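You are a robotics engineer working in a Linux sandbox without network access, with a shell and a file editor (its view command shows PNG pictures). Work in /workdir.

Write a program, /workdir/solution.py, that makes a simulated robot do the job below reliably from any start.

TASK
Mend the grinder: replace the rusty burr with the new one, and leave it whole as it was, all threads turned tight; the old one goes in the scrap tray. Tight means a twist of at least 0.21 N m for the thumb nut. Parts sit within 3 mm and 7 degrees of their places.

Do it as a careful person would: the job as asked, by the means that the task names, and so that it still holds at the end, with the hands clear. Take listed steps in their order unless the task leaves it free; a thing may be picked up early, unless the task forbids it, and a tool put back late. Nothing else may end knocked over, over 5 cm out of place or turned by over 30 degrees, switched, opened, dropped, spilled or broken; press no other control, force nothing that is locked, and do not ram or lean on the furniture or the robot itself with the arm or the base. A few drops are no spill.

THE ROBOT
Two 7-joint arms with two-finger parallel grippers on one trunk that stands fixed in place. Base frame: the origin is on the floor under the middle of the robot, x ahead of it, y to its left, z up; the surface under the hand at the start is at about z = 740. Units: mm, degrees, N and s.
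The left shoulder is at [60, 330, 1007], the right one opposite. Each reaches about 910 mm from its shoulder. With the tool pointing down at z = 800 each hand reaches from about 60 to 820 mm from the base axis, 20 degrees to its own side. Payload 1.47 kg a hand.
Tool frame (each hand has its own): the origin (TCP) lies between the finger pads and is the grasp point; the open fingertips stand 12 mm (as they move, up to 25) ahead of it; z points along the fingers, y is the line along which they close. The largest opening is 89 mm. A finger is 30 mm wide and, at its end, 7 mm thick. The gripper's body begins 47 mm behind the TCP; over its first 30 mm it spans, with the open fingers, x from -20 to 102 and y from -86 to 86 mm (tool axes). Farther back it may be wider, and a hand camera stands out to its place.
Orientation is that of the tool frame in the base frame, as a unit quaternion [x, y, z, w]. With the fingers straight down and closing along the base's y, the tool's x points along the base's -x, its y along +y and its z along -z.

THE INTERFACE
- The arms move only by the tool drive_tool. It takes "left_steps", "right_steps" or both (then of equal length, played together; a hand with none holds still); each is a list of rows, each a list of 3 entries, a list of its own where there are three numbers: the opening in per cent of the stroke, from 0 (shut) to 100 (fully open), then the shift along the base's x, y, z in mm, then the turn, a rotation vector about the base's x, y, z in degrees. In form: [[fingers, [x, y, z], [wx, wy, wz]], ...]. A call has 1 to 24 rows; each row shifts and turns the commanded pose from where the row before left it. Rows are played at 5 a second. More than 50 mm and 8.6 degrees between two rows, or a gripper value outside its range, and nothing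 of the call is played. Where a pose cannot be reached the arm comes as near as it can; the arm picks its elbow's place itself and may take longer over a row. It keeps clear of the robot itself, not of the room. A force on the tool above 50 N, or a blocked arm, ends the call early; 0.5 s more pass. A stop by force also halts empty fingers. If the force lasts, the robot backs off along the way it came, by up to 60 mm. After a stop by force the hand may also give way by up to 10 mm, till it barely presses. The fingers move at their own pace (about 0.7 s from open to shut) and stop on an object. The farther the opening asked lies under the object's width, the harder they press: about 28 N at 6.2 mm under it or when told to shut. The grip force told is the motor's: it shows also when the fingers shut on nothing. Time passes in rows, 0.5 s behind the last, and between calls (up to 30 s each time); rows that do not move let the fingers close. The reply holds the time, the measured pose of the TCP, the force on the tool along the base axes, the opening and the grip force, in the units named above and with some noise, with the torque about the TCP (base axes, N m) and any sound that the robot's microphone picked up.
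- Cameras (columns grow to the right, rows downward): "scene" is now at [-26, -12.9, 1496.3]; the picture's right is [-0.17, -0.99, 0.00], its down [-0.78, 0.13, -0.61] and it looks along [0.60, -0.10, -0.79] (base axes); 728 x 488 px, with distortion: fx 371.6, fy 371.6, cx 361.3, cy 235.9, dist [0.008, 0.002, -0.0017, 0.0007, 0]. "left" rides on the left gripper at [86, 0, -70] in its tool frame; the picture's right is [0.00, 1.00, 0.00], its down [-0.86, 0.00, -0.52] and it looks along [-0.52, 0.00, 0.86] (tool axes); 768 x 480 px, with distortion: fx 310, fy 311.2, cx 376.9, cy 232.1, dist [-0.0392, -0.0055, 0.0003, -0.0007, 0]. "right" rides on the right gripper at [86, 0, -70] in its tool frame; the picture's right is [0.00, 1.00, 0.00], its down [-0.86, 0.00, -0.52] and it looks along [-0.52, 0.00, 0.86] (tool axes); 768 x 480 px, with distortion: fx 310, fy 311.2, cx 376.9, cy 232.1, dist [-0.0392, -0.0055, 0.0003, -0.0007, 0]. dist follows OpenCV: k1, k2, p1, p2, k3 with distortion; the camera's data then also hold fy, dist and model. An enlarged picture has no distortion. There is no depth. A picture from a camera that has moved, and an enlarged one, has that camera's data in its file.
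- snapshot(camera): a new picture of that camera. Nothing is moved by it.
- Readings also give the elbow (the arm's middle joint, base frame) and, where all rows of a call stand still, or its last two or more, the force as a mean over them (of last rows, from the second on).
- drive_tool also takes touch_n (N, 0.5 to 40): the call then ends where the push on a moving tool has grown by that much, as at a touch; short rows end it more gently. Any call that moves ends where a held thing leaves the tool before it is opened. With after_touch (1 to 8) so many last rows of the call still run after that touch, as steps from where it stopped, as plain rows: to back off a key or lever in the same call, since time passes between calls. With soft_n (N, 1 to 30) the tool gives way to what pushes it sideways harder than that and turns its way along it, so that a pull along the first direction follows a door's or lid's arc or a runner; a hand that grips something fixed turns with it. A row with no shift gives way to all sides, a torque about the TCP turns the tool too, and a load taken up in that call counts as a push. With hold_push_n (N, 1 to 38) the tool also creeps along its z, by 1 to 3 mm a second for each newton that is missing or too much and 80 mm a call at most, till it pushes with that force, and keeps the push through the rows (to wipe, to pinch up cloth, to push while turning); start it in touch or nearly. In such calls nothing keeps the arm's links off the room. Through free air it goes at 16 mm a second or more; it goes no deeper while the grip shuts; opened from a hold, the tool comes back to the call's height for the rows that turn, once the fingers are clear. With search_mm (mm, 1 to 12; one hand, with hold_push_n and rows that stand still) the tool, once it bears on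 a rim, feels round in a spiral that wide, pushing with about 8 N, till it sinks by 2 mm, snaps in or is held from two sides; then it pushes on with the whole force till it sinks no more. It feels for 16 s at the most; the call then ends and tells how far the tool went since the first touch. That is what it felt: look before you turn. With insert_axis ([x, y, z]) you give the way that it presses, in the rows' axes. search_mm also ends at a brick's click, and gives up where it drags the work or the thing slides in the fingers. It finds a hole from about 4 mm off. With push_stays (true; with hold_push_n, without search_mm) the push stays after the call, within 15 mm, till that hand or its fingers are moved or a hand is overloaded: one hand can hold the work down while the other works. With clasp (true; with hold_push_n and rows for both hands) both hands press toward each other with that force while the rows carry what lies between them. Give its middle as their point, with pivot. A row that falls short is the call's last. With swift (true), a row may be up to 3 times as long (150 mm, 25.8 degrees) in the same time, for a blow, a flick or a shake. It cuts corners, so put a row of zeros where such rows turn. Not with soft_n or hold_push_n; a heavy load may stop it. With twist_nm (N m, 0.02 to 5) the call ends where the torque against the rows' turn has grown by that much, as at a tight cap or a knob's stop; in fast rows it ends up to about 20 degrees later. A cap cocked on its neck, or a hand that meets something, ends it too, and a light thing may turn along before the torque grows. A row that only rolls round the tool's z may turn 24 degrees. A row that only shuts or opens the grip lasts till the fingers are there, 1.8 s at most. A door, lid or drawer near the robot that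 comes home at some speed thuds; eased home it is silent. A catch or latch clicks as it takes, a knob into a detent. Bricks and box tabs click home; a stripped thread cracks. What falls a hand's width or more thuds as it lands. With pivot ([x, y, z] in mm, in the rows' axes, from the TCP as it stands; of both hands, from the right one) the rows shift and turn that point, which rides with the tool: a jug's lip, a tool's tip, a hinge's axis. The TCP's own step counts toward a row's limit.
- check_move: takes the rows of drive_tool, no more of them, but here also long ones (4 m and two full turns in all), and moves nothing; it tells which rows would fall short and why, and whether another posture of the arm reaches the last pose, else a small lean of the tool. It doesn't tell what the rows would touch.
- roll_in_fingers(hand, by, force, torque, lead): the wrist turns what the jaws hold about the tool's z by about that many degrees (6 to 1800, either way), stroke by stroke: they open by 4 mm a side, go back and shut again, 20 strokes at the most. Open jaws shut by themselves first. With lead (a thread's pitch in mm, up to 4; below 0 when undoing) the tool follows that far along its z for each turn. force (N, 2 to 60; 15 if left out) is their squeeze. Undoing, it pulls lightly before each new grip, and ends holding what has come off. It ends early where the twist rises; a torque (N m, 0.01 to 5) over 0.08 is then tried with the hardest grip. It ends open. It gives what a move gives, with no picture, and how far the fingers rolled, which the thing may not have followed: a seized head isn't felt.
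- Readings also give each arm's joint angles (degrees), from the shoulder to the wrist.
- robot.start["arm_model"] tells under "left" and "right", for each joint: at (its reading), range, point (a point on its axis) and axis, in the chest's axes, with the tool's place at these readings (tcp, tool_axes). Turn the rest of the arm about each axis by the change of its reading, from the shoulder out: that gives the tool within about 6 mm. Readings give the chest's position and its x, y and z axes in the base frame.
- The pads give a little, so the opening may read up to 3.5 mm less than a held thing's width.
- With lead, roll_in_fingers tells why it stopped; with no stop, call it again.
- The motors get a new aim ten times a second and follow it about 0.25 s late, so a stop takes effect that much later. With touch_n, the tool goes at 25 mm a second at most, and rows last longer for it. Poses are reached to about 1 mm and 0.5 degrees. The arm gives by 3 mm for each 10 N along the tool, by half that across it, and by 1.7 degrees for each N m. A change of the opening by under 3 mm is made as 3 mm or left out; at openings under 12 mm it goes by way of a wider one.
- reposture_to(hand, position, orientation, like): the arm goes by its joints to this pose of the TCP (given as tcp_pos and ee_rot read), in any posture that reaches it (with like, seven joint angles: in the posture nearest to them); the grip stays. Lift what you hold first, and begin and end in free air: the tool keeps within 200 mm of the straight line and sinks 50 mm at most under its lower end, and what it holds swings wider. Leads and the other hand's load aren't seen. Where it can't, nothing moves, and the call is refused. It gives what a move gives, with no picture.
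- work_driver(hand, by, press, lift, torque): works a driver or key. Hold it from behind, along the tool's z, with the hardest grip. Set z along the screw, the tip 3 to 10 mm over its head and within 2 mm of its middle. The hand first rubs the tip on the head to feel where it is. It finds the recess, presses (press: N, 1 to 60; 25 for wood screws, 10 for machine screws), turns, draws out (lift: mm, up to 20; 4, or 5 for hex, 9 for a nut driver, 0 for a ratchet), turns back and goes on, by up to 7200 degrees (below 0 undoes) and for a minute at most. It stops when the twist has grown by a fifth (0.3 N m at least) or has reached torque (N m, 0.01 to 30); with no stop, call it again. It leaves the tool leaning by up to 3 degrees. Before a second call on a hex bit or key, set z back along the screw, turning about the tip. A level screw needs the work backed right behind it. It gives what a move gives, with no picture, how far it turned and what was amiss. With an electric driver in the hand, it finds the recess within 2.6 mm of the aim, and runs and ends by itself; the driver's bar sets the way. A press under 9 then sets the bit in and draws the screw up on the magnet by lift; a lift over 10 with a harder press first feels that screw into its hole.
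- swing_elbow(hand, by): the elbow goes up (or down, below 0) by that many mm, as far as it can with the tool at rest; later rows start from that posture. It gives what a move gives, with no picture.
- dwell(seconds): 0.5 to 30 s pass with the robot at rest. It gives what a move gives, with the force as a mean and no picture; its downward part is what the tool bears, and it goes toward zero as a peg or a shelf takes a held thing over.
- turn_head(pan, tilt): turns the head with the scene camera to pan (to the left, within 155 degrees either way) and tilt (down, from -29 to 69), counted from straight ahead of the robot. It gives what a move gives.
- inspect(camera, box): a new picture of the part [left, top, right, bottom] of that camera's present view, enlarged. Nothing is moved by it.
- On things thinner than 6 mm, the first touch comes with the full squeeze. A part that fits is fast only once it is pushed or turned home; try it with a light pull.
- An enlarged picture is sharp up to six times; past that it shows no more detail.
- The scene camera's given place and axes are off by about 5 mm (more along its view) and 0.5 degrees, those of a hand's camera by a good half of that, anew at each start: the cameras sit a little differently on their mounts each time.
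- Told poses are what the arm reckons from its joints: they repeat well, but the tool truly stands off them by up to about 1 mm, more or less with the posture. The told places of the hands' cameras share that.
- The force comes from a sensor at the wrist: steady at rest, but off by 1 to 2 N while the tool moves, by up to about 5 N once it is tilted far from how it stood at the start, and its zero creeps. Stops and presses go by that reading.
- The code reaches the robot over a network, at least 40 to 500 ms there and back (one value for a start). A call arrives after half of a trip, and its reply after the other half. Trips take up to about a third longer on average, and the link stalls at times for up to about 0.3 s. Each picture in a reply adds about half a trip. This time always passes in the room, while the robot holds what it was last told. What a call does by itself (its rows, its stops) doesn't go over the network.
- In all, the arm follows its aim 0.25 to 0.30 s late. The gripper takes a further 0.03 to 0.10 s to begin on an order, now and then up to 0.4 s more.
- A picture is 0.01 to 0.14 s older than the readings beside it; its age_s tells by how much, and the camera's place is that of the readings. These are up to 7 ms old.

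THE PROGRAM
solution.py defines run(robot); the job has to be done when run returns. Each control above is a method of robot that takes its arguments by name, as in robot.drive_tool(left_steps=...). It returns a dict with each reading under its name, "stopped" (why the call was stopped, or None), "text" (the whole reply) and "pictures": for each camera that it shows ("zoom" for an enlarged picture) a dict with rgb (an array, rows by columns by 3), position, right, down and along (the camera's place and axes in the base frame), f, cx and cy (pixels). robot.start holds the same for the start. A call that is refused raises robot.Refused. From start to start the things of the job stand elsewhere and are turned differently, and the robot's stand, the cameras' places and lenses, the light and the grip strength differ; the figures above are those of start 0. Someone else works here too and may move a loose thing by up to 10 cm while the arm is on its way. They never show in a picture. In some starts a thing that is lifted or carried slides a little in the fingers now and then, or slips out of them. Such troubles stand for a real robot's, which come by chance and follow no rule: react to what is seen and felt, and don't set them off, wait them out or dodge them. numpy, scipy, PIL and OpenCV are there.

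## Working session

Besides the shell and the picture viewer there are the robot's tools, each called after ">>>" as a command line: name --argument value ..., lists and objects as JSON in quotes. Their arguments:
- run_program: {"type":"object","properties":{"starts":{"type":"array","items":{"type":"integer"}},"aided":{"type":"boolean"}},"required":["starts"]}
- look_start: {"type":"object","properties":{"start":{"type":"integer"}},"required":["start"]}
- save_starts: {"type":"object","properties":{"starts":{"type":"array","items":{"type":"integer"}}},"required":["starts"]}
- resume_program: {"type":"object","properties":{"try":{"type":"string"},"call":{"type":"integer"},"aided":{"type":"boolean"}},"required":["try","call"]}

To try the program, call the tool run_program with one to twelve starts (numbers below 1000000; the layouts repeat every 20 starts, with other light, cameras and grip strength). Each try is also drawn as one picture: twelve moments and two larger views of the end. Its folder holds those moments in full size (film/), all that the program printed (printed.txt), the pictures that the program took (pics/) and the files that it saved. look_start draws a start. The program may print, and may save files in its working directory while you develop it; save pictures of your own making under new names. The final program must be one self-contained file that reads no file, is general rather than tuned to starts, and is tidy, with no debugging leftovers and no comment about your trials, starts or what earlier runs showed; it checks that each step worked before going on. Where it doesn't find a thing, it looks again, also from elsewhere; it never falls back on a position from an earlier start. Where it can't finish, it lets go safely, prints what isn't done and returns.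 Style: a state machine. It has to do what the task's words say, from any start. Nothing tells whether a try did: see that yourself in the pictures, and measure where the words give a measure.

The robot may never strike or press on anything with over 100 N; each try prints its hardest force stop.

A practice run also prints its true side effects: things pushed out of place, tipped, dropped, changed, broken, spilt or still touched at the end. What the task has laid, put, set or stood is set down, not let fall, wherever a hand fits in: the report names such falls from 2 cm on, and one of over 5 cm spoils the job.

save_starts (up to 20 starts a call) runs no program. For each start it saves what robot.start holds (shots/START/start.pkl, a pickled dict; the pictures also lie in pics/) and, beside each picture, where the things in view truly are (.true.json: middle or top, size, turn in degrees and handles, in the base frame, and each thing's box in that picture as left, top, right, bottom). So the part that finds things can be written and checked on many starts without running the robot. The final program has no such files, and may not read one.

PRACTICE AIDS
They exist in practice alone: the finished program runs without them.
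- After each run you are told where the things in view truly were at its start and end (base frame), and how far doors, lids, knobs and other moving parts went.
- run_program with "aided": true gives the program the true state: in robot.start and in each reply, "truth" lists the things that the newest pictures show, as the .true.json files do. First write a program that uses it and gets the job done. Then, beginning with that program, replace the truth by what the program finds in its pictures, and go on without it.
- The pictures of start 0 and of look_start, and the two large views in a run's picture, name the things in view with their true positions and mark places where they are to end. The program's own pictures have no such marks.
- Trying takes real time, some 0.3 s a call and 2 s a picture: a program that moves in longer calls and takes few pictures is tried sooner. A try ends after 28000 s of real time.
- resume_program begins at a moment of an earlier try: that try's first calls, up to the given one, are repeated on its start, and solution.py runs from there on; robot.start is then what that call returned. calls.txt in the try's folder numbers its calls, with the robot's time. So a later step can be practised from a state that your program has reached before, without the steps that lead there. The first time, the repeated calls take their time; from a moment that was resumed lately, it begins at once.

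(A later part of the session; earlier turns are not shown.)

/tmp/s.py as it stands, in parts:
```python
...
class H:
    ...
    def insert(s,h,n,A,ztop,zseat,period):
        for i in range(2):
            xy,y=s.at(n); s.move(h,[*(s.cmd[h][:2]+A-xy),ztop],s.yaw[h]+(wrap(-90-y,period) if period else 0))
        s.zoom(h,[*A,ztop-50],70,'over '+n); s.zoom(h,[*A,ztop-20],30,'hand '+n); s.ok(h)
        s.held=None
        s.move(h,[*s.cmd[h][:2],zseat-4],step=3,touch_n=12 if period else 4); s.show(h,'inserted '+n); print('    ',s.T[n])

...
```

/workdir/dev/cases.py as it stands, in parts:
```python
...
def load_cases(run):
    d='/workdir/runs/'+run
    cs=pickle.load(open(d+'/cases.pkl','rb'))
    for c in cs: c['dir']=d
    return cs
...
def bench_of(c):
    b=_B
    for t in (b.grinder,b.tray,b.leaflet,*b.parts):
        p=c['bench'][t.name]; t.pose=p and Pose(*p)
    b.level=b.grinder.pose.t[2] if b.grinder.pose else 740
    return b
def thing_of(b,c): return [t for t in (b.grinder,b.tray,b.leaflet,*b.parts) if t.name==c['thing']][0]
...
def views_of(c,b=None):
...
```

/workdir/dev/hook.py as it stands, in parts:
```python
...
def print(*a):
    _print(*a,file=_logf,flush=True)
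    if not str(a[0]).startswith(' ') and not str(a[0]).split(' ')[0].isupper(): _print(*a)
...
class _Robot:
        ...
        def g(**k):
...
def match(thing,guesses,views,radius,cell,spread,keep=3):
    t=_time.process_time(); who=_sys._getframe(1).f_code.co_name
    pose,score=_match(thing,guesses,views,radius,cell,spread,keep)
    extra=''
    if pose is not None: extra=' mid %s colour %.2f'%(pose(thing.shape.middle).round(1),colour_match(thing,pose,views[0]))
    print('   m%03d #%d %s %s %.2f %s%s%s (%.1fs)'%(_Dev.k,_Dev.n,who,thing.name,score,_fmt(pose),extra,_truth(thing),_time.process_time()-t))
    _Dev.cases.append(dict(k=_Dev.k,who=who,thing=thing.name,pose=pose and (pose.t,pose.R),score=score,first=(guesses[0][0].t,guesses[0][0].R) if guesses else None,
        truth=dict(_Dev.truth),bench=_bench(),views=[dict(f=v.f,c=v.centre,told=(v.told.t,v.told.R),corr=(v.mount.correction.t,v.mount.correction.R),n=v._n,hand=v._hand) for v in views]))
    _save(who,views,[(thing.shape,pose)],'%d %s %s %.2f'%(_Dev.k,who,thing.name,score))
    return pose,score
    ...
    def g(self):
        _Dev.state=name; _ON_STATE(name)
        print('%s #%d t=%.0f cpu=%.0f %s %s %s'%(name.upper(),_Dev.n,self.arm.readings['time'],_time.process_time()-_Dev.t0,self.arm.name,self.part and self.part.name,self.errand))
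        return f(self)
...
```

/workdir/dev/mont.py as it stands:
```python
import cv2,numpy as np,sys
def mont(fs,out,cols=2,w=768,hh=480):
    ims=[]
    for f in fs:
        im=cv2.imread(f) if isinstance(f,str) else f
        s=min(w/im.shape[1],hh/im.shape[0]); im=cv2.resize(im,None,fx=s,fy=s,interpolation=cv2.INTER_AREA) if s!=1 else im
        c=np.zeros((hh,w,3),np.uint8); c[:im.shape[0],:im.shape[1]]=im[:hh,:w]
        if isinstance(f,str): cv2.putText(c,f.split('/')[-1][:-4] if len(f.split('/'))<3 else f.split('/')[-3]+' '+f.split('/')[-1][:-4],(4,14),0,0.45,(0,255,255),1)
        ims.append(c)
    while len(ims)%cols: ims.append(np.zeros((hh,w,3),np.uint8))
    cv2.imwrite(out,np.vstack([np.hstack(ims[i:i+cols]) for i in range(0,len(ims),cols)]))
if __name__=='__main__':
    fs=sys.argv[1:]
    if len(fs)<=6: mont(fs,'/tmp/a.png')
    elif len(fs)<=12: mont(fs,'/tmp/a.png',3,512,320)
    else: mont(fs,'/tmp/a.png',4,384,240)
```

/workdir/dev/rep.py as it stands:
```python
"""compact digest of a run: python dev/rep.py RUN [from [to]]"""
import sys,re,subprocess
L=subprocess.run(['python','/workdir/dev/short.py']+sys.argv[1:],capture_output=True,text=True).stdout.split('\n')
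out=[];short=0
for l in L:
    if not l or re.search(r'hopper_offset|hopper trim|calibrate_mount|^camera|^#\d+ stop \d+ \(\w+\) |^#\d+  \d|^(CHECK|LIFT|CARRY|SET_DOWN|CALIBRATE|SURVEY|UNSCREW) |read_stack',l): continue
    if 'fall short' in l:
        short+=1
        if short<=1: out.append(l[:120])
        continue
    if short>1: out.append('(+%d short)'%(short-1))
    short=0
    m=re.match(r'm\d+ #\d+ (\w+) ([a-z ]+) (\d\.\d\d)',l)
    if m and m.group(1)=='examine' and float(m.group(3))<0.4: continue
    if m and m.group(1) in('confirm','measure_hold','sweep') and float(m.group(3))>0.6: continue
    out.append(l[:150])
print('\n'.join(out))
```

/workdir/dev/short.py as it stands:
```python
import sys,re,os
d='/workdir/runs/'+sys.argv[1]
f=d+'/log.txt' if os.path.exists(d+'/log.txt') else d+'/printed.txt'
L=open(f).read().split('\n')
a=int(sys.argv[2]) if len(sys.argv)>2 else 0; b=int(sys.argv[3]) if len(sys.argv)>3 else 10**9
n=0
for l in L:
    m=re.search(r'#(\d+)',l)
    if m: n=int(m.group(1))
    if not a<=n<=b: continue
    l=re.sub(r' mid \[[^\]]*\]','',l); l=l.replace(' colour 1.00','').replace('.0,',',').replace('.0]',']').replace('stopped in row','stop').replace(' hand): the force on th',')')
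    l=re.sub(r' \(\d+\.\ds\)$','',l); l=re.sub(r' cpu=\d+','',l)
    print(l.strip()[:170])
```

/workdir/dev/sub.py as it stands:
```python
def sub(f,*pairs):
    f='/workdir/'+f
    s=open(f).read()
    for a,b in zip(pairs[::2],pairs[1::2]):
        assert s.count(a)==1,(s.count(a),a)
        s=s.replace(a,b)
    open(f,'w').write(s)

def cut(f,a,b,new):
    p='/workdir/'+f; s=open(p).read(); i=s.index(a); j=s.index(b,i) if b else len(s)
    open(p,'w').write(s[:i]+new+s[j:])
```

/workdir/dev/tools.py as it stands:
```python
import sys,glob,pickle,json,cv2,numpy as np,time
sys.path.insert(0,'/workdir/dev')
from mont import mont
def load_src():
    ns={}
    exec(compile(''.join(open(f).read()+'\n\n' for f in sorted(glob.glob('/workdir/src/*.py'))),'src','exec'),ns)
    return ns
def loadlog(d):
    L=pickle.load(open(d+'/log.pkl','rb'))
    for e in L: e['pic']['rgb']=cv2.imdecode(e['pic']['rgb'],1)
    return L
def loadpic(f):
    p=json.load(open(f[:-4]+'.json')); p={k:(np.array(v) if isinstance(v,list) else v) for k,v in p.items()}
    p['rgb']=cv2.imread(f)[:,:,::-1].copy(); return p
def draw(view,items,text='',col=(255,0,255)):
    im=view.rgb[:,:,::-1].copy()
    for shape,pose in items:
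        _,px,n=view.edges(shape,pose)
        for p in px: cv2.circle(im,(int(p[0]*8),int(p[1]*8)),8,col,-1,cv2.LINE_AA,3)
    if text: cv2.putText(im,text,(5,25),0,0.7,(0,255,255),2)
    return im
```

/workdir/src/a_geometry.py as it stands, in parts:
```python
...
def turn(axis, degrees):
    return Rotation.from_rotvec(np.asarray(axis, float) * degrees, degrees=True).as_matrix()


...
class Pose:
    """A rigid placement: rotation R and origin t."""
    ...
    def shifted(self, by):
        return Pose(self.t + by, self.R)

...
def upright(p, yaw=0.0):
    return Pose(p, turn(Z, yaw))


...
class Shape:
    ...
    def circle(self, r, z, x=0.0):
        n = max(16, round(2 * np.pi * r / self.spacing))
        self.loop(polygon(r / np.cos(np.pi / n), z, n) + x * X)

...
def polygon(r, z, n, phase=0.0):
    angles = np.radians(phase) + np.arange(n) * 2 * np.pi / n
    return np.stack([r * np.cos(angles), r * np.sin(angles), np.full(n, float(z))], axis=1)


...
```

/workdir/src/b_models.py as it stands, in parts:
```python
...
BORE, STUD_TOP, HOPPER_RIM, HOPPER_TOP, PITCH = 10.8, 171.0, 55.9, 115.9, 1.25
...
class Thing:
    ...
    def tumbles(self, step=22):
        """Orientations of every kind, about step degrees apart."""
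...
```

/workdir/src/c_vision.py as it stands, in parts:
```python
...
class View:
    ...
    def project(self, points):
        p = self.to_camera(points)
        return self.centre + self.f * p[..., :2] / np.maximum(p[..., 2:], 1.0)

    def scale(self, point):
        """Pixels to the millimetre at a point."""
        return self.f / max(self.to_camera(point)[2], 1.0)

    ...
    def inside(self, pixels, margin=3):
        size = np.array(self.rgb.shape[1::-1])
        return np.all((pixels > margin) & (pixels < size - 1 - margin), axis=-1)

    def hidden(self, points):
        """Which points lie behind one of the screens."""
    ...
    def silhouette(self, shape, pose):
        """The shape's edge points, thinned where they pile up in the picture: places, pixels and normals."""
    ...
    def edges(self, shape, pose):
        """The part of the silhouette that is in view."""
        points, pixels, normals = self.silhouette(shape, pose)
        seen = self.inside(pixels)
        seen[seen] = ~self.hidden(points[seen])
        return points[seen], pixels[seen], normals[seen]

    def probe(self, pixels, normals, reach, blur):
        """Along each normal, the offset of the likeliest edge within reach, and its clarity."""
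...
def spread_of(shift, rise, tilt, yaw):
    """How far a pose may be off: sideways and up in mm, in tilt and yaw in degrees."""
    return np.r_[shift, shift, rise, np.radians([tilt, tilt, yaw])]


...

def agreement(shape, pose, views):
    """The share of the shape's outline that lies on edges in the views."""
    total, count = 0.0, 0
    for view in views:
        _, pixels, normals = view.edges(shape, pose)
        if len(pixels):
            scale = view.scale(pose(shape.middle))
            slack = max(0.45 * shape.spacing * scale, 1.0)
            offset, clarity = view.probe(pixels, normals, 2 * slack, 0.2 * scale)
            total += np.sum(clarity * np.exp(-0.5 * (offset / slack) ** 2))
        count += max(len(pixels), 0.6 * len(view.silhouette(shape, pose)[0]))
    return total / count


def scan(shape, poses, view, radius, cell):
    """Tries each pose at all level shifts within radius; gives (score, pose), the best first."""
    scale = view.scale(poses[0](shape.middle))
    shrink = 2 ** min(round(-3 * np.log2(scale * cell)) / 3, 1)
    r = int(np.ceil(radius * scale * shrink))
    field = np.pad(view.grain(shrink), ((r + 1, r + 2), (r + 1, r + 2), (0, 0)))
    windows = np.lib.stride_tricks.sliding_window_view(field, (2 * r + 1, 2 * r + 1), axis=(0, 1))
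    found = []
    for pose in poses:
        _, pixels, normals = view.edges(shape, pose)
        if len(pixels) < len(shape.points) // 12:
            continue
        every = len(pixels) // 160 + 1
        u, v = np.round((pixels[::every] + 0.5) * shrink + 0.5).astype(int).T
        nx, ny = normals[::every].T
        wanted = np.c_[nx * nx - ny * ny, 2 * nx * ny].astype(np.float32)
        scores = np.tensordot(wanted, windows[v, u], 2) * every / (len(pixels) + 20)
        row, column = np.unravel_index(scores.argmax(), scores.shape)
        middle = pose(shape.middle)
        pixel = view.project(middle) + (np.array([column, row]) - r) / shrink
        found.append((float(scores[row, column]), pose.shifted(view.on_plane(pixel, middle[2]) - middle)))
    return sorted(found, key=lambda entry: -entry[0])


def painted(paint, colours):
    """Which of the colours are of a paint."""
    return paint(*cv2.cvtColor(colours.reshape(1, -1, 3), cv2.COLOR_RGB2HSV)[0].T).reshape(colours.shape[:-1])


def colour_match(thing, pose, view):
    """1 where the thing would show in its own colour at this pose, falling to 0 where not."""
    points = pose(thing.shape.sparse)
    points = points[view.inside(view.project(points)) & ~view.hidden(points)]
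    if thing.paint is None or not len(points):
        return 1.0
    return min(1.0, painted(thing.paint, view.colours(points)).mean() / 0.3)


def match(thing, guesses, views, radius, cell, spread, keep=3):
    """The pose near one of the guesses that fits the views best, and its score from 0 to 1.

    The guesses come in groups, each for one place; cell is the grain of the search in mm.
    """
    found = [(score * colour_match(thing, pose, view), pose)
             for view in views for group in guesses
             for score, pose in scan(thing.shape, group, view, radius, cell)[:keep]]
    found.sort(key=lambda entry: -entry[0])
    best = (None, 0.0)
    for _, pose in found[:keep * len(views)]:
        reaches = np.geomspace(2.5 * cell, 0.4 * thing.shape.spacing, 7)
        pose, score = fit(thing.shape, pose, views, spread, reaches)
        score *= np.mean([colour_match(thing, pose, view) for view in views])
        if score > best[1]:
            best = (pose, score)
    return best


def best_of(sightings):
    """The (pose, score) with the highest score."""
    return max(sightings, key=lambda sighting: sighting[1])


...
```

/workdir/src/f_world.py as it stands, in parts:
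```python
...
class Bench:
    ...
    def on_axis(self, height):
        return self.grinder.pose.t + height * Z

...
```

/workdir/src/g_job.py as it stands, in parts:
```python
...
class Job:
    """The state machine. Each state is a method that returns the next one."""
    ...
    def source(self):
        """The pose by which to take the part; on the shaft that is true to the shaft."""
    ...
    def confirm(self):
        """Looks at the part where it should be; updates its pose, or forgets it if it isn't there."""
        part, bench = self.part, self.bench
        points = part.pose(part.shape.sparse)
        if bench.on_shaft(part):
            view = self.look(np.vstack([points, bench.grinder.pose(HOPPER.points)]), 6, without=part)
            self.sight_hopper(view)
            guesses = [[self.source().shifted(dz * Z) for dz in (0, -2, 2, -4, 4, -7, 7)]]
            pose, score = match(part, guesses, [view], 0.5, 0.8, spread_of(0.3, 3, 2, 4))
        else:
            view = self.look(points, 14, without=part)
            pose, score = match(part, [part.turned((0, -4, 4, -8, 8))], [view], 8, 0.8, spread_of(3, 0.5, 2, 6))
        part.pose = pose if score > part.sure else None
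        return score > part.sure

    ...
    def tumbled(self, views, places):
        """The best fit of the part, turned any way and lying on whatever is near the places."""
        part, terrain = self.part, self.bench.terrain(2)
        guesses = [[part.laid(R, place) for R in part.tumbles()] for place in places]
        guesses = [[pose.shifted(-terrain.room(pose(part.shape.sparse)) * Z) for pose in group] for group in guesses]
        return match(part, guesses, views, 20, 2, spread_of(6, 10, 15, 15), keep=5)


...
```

```bash
cd /workdir && python dev/rep.py 023_start10 195 226| cut -c1-150; python dev/short.py 023_start9 245 266 | cut -c1-150; python - <<'E'
import cv2,numpy as np,glob
def parts(f):
    a=cv2.imread(f); return [a[:,i*768:(i+1)*768] for i in range(a.shape[1]//768)]
d='/workdir/runs/023_start10/'
ims=parts(d+'m097_tumbled.jpg')
import sys; sys.path.insert(0,'/workdir/dev')
from mont import mont
print(sorted(glob.glob(d+'m0[56]*')))
mont(ims+[glob.glob(d+'m085*')[0]],'/tmp/a.png')
E
```

```text
m052 #195 confirm crank 0.41 [568.2 -58.3 878.6 yaw -90.0 tilt 0.9] TRUE [570, -98, 896] yaw -90.0 tilt 3
FIND #195 t=362 right crank None
strays #196 hand [[570, -226]]  TRUE [570, -98, 896] yaw -90.0 tilt 3
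strays #202 head [[752, -390]]  TRUE [570, -98, 896] yaw -90.0 tilt 3
strays #206 hand []  TRUE [570, -98, 896] yaw -90.0 tilt 3
strays #209 hand [[540, -191], [645, -40], [645, -104]]  TRUE [570, -98, 896] yaw -90.0 tilt 3
m080 #248 confirm thumb nut 0.76 [467.9 -100.8 754.6 yaw 115.9 tilt 90.8] TRUE [475, -97, 755] yaw -70.0 tilt 90
#250 stop 10 (left hand): the force on t 10 [475.8, -94.7, 777.3] F [-1.1, 0.1, 1.2] T [0.07, -0.15, 0.05] gap 45.2 J7 -105.5
m081 #251 confirm thumb nut 0.77 [467.8 -100.2 754.8 yaw 115.7 tilt 91] TRUE [475, -97, 755] yaw -70.0 tilt 90
TAKE #252 t=472 left thumb nut shaft
plan left from [477. -95. 773.] spin 21 lean 4 to [412.  -9. 773.] spin 30 lean 0 goal [403.5 -13.8 754.4 yaw 120.1 tilt 90] cost 0.7
m082 #258 confirm thumb nut 0.76 [467.3 -100.8 754.8 yaw 116.8 tilt 90.9] TRUE [475, -97, 755] yaw -70.0 tilt 90
#260 stop 10 (left hand): the force on t 10 [476.4, -95, 777.2] F [-0.1, -0.3, 0.7] T [0.08, -0.06, 0] gap 45.2 J7 -105.5
m083 #261 confirm thumb nut 0.76 [467.3 -100.5 755.0 yaw 116.1 tilt 90.8] TRUE [475, -97, 755] yaw -70.0 tilt 90
TAKE #262 t=483 left thumb nut shaft
plan left from [472. -97. 773.] spin 21 lean 16 to [408. -11. 773.] spin 30 lean 15 goal [403.5 -13.8 754.4 yaw 120.1 tilt 90] cost 0.7
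['/workdir/runs/023_start10/m050_hopper_offset.jpg', '/workdir/runs/023_start10/m051_hopper_offset.jpg', '/workdir/runs/023_start10/m052_confirm.jpg', '/workdir/runs/023_start10/m053_examine.jpg', '/workdir/runs/023_start10/m054_examine.jpg', '/workdir/runs/023_start10/m055_examine.jpg', '/workdir/runs/023_start10/m056_examine.jpg', '/workdir/runs/023_start10/m057_examine.jpg', '/workdir/runs/023_start10/m058_examine.jpg', '/workdir/runs/023_start10/m059_examine.jpg', '/workdir/runs/023_start10/m060_examine.jpg', '/workdir/runs/023_start10/m061_examine.jpg', '/workdir/runs/023_start10/m062_examine.jpg', '/workdir/runs/023_start10/m063_examine.jpg', '/workdir/runs/023_start10/m064_examine.jpg', '/workdir/runs/023_start10/m065_examine.jpg', '/workdir/runs/023_start10/m066_examine.jpg', '/workdir/runs/023_start10/m067_examine.jpg', '/workdir/runs/023_start10/m068_examine.jpg', '/workdir/runs/023_start10/m069_examine.jpg']
```

View /tmp/a.png

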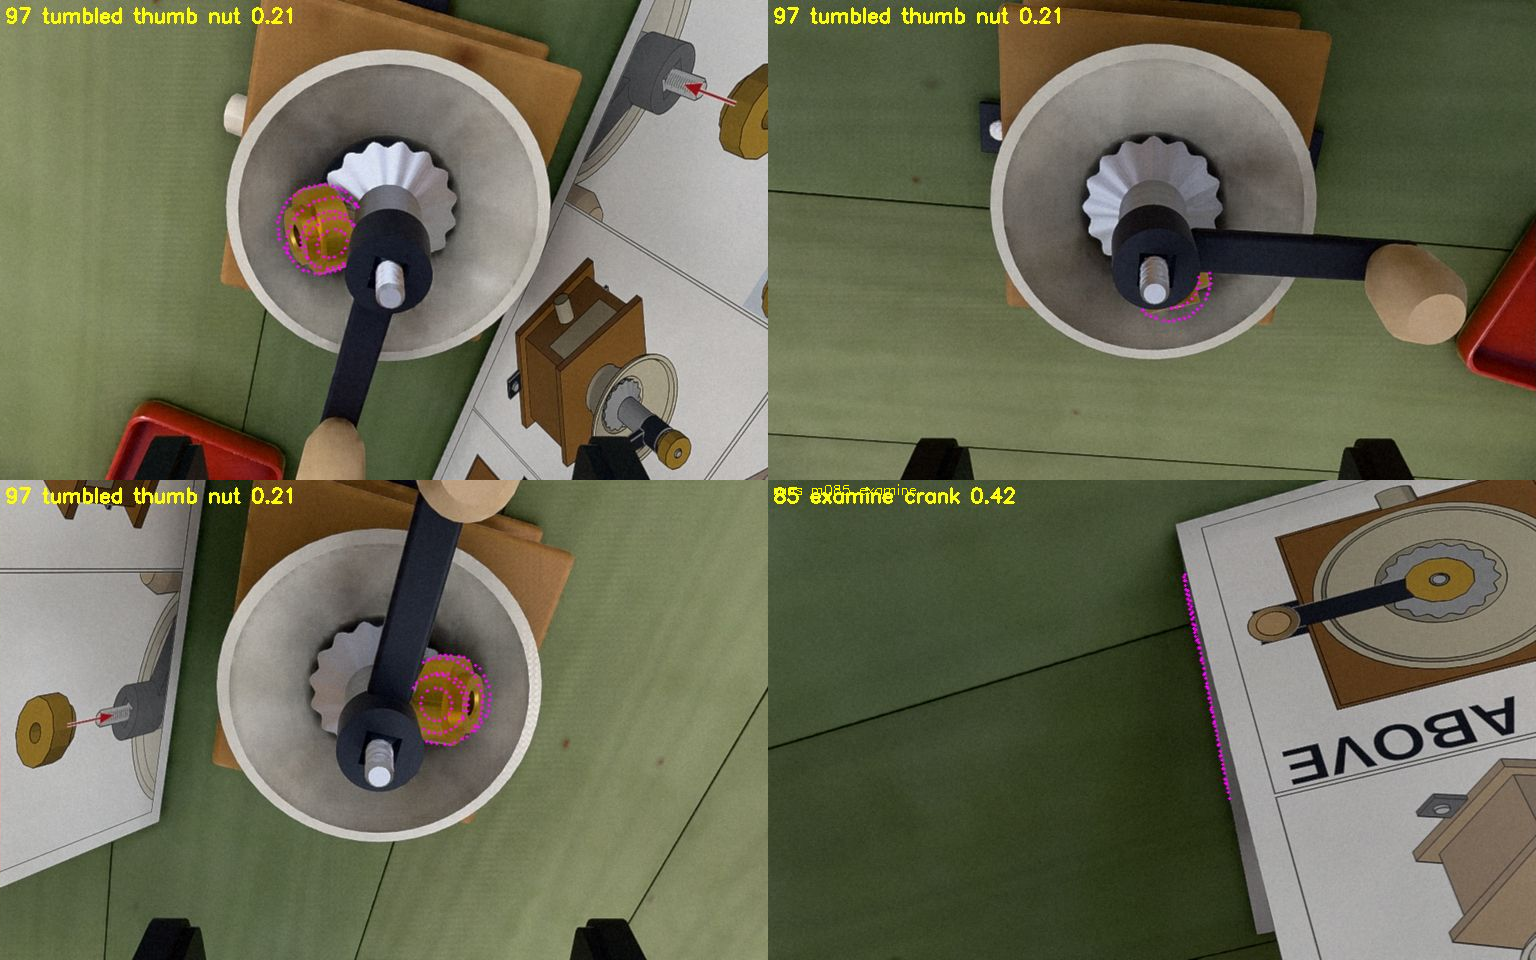

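```bash
cd /workdir && cat > /tmp/t6.py <<'E'
import sys; sys.path.insert(0,'/workdir/dev')
from cases import *
ims=[]
for run,k in (('023_start10',52),('021_start7',29),('021_start7',59)):
    c=[c for c in load_cases(run) if c['k']==k][0]
    b=bench_of(c); th=thing_of(b,c); p=Pose(*c['pose']); v=views_of(c,b)[0]
    im=(np.sqrt(v.rgb[:,:,::-1]/255)*255).astype(np.uint8).copy()
    if not ims: ims.append(im.copy())
    _,px,n=v.edges(th.shape,p); s=v.scale(p.t); off,cl=v.probe(px,n,2*max(.45*s,1),.2*s); g=cl*np.exp(-.5*(off/max(.45*s,1))**2)
    for q,w in zip(px,g): cv2.circle(im,(int(q[0]*8),int(q[1]*8)),10,(0,255*w,255*(1-w)),-1,cv2.LINE_AA,3)
    ims.append(im); print(len(px),len(v.silhouette(th.shape,p)[0]),g.mean())
mont(ims,'/tmp/a.png')
E
python /tmp/t6.py
```

```text
321 336 0.4124356300286766
295 329 0.531155844694365
256 269 0.5494833944651752
```

View /tmp/a.png

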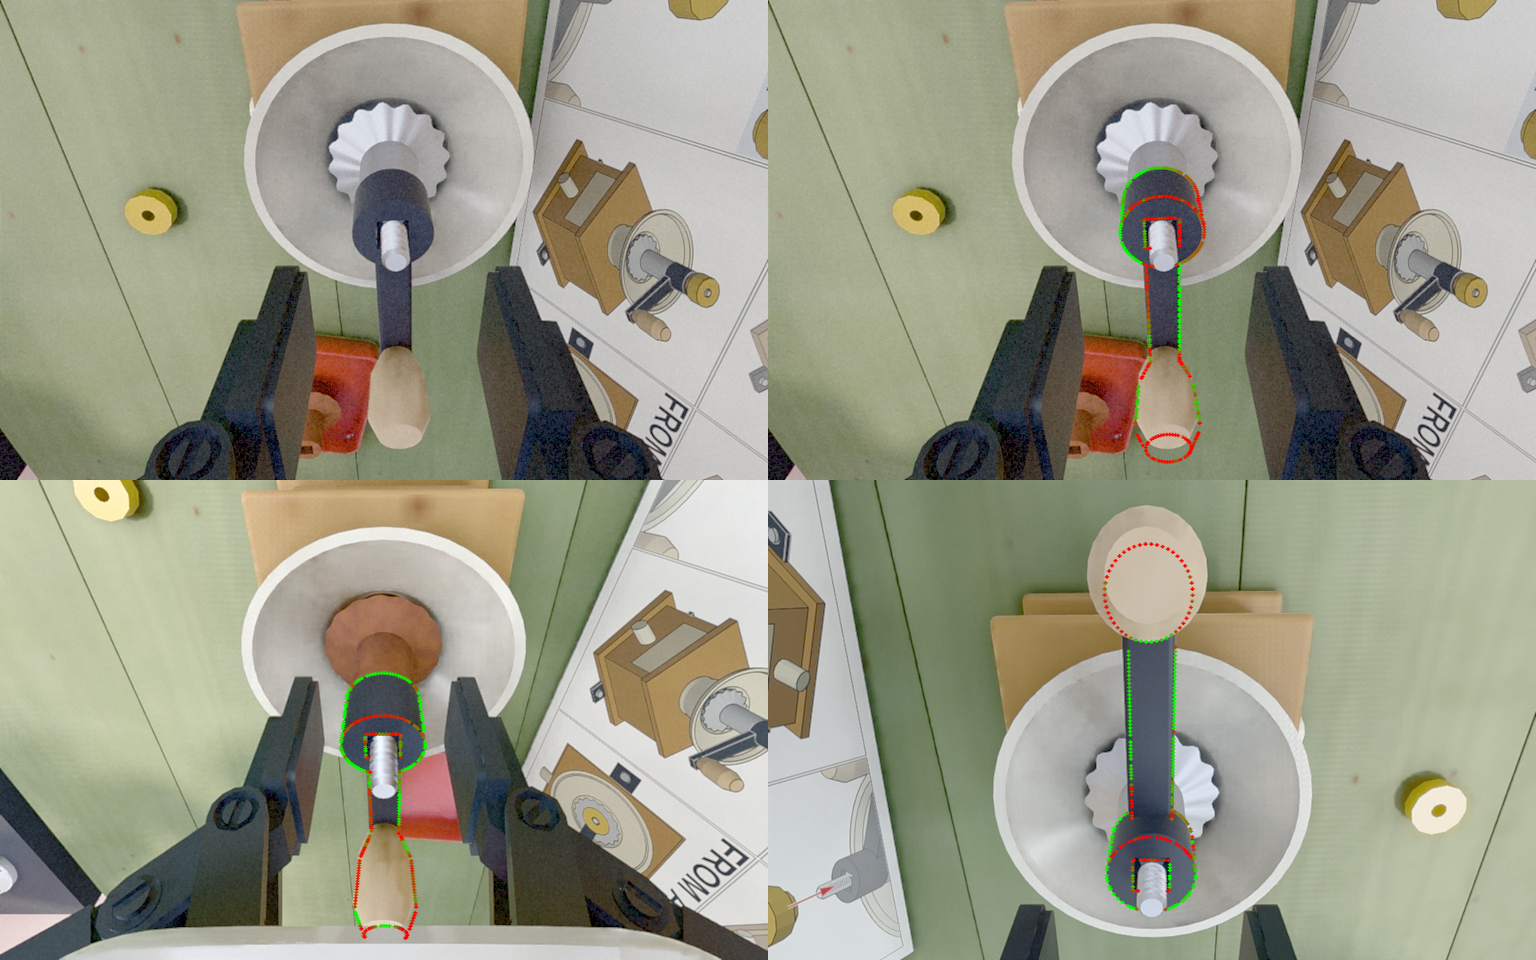

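```bash
cd /workdir && python - <<'E'
import sys,re; sys.path.insert(0,'dev')
from sub import *
cut('src/c_vision.py','def agreement(','def scan(','''def agreement(shape, pose, views):
    """The share of the shape's outline that lies on edges in the views; less where little of it shows."""
    total, shown, whole = 0.0, 0, 1
    for view in views:
        _, pixels, normals = view.edges(shape, pose)
        if len(pixels):
            scale = view.scale(pose(shape.middle))
            slack = max(0.45 * shape.spacing * scale, 1.0)
            offset, clarity = view.probe(pixels, normals, 2 * slack, 0.2 * scale)
            total += np.sum(clarity * np.exp(-0.5 * (offset / slack) ** 2))
        shown, whole = shown + len(pixels), max(whole, len(view.silhouette(shape, pose)[0]))
    return total / max(shown, 0.6 * whole)


''')
cut('src/c_vision.py','def colour_match(','def match(','''def colour_match(thing, pose, views):
    """1 where the thing would show in its own colour at this pose, falling to 0 where not."""
    if thing.paint is None:
        return 1.0
    points = pose(thing.shape.sparse)
    colours = np.vstack([view.colours(points)[view.inside(view.project(points)) & ~view.hidden(points)] for view in views])
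    return min(1.0, painted(thing.paint, colours).mean() / 0.3) if len(colours) else 0.0


''')
sub('src/c_vision.py','colour_match(thing, pose, view), pose)','colour_match(thing, pose, [view]), pose)',
'score *= np.mean([colour_match(thing, pose, view) for view in views])','score *= colour_match(thing, pose, views)')
sub('dev/hook.py','colour_match(thing,pose,views[0])','colour_match(thing,pose,views)')
sub('src/g_job.py','''            guesses = [[self.source().shifted(dz * Z) for dz in (0, -2, 2, -4, 4, -7, 7)]]
            pose, score = match(part, guesses, [view], 0.5, 0.8, spread_of(0.3, 3, 2, 4))''',
'''            guesses = [[self.source() @ Pose(dz * Z, turn(Y, sag)) for dz in (0, -2, 2, -4, 4, -7, 7)] for sag in (0, 3)]
            pose, score = match(part, guesses, [view], 0.5, 0.8, spread_of(0.3, 3, 2, 4), keep=4)''',
'''        return match(part, guesses, views, 20, 2, spread_of(6, 10, 15, 15), keep=5)
''','''        pose, score = match(part, guesses, views, 20, 2, spread_of(6, 10, 15, 15), keep=5)
        if pose and score < part.sure:
            middle = pose(part.shape.middle)
            guesses = [[Pose(middle + dz * Z - R @ part.shape.middle, R) for R in part.tumbles()] for dz in (0, -8, -16, 8)]
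            return best_of([(pose, score), match(part, guesses, views, 9, 1.4, spread_of(6, 10, 15, 15), keep=8)])
        return pose, score
''')
E
cat > /tmp/t7.py <<'E'
import sys; sys.path.insert(0,'/workdir/dev')
from cases import *
class J: pass
for run,k in (('023_start10',97),('022_start1',54)):
    c=[c for c in load_cases(run) if c['k']==k and c['who']!='strays'][0]
    b=bench_of(c); j=J(); j.bench=b; j.part=thing_of(b,c); vs=views_of(c,b) if 0 else None
    # views with a registered 'told' need the nearest file
    vs=views_of(c,b); t=time.time()
    centre=b.on_axis(HOPPER_TOP+15)
    p,s=Job.tumbled(j,vs,centre+polygon(34,0,6) if k==97 else np.array([488,72,741.])+polygon(15,0,3))
    print(run,k,'%.2f'%s,p(j.part.shape.middle).round(1),round(p.tilt),c['truth']['thumb nut']['centre'],c['truth']['thumb nut']['tilt'],'%.0fs'%(time.time()-t))
for run in ('023_start10','021_start7','023_start9','023_start12'):
    for c in load_cases(run):
        if c['who']=='confirm' and c['thing']=='crank' and c['pose'][0][2]>860:
            b=bench_of(c); v=views_of(c,b); src=upright(b.on_axis(136),-90)
            g=[[src@Pose(dz*Z,turn(Y,sag)) for dz in (0,-2,2,-4,4,-7,7)] for sag in (0,3)]
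            p,s=match(b.crank,g,v,0.5,0.8,spread_of(.3,3,2,4),keep=4)
            print(run,c['k'],'%.2f -> %.2f'%(c['score'],s),p.t.round(1),round(p.tilt,1))
E
python /tmp/t7.py
```

```text
023_start10 97 0.30 [548.7 -66.9 851.7] 28 [546.0, -68.0, 857.0] 119 15s
022_start1 54 0.71 [495.2  72.9 754.2] 24 [496.0, 73.0, 751.0] 24 4s
023_start10 28 0.60 -> 0.63 [567.7 -59.8 875.9] 2.9
023_start10 30 0.49 -> 0.71 [567.7 -59.7 876. ] 3.1
023_start10 52 0.41 -> 0.63 [567.7 -59.6 875.8] 3.0
021_start7 27 0.65 -> 0.64 [570.3  41.1 876.4] 3.2
021_start7 29 0.53 -> 0.66 [570.3  41.6 876.7] 3.3
021_start7 59 0.59 -> 0.70 [569.6  41.5 876.6] 3.6
023_start9 43 0.64 -> 0.65 [568.7 -60.5 876. ] 3.1
023_start9 45 0.67 -> 0.68 [568.6 -60.8 876.2] 3.1
023_start9 79 0.65 -> 0.66 [568.5 -60.6 876.1] 3.2
023_start12 24 0.63 -> 0.63 [568.7  40.4 875.9] 3.0
023_start12 26 0.59 -> 0.70 [568.8  40.4 876.2] 3.0
023_start12 60 0.67 -> 0.66 [568.6  40.4 876. ] 3.1
```

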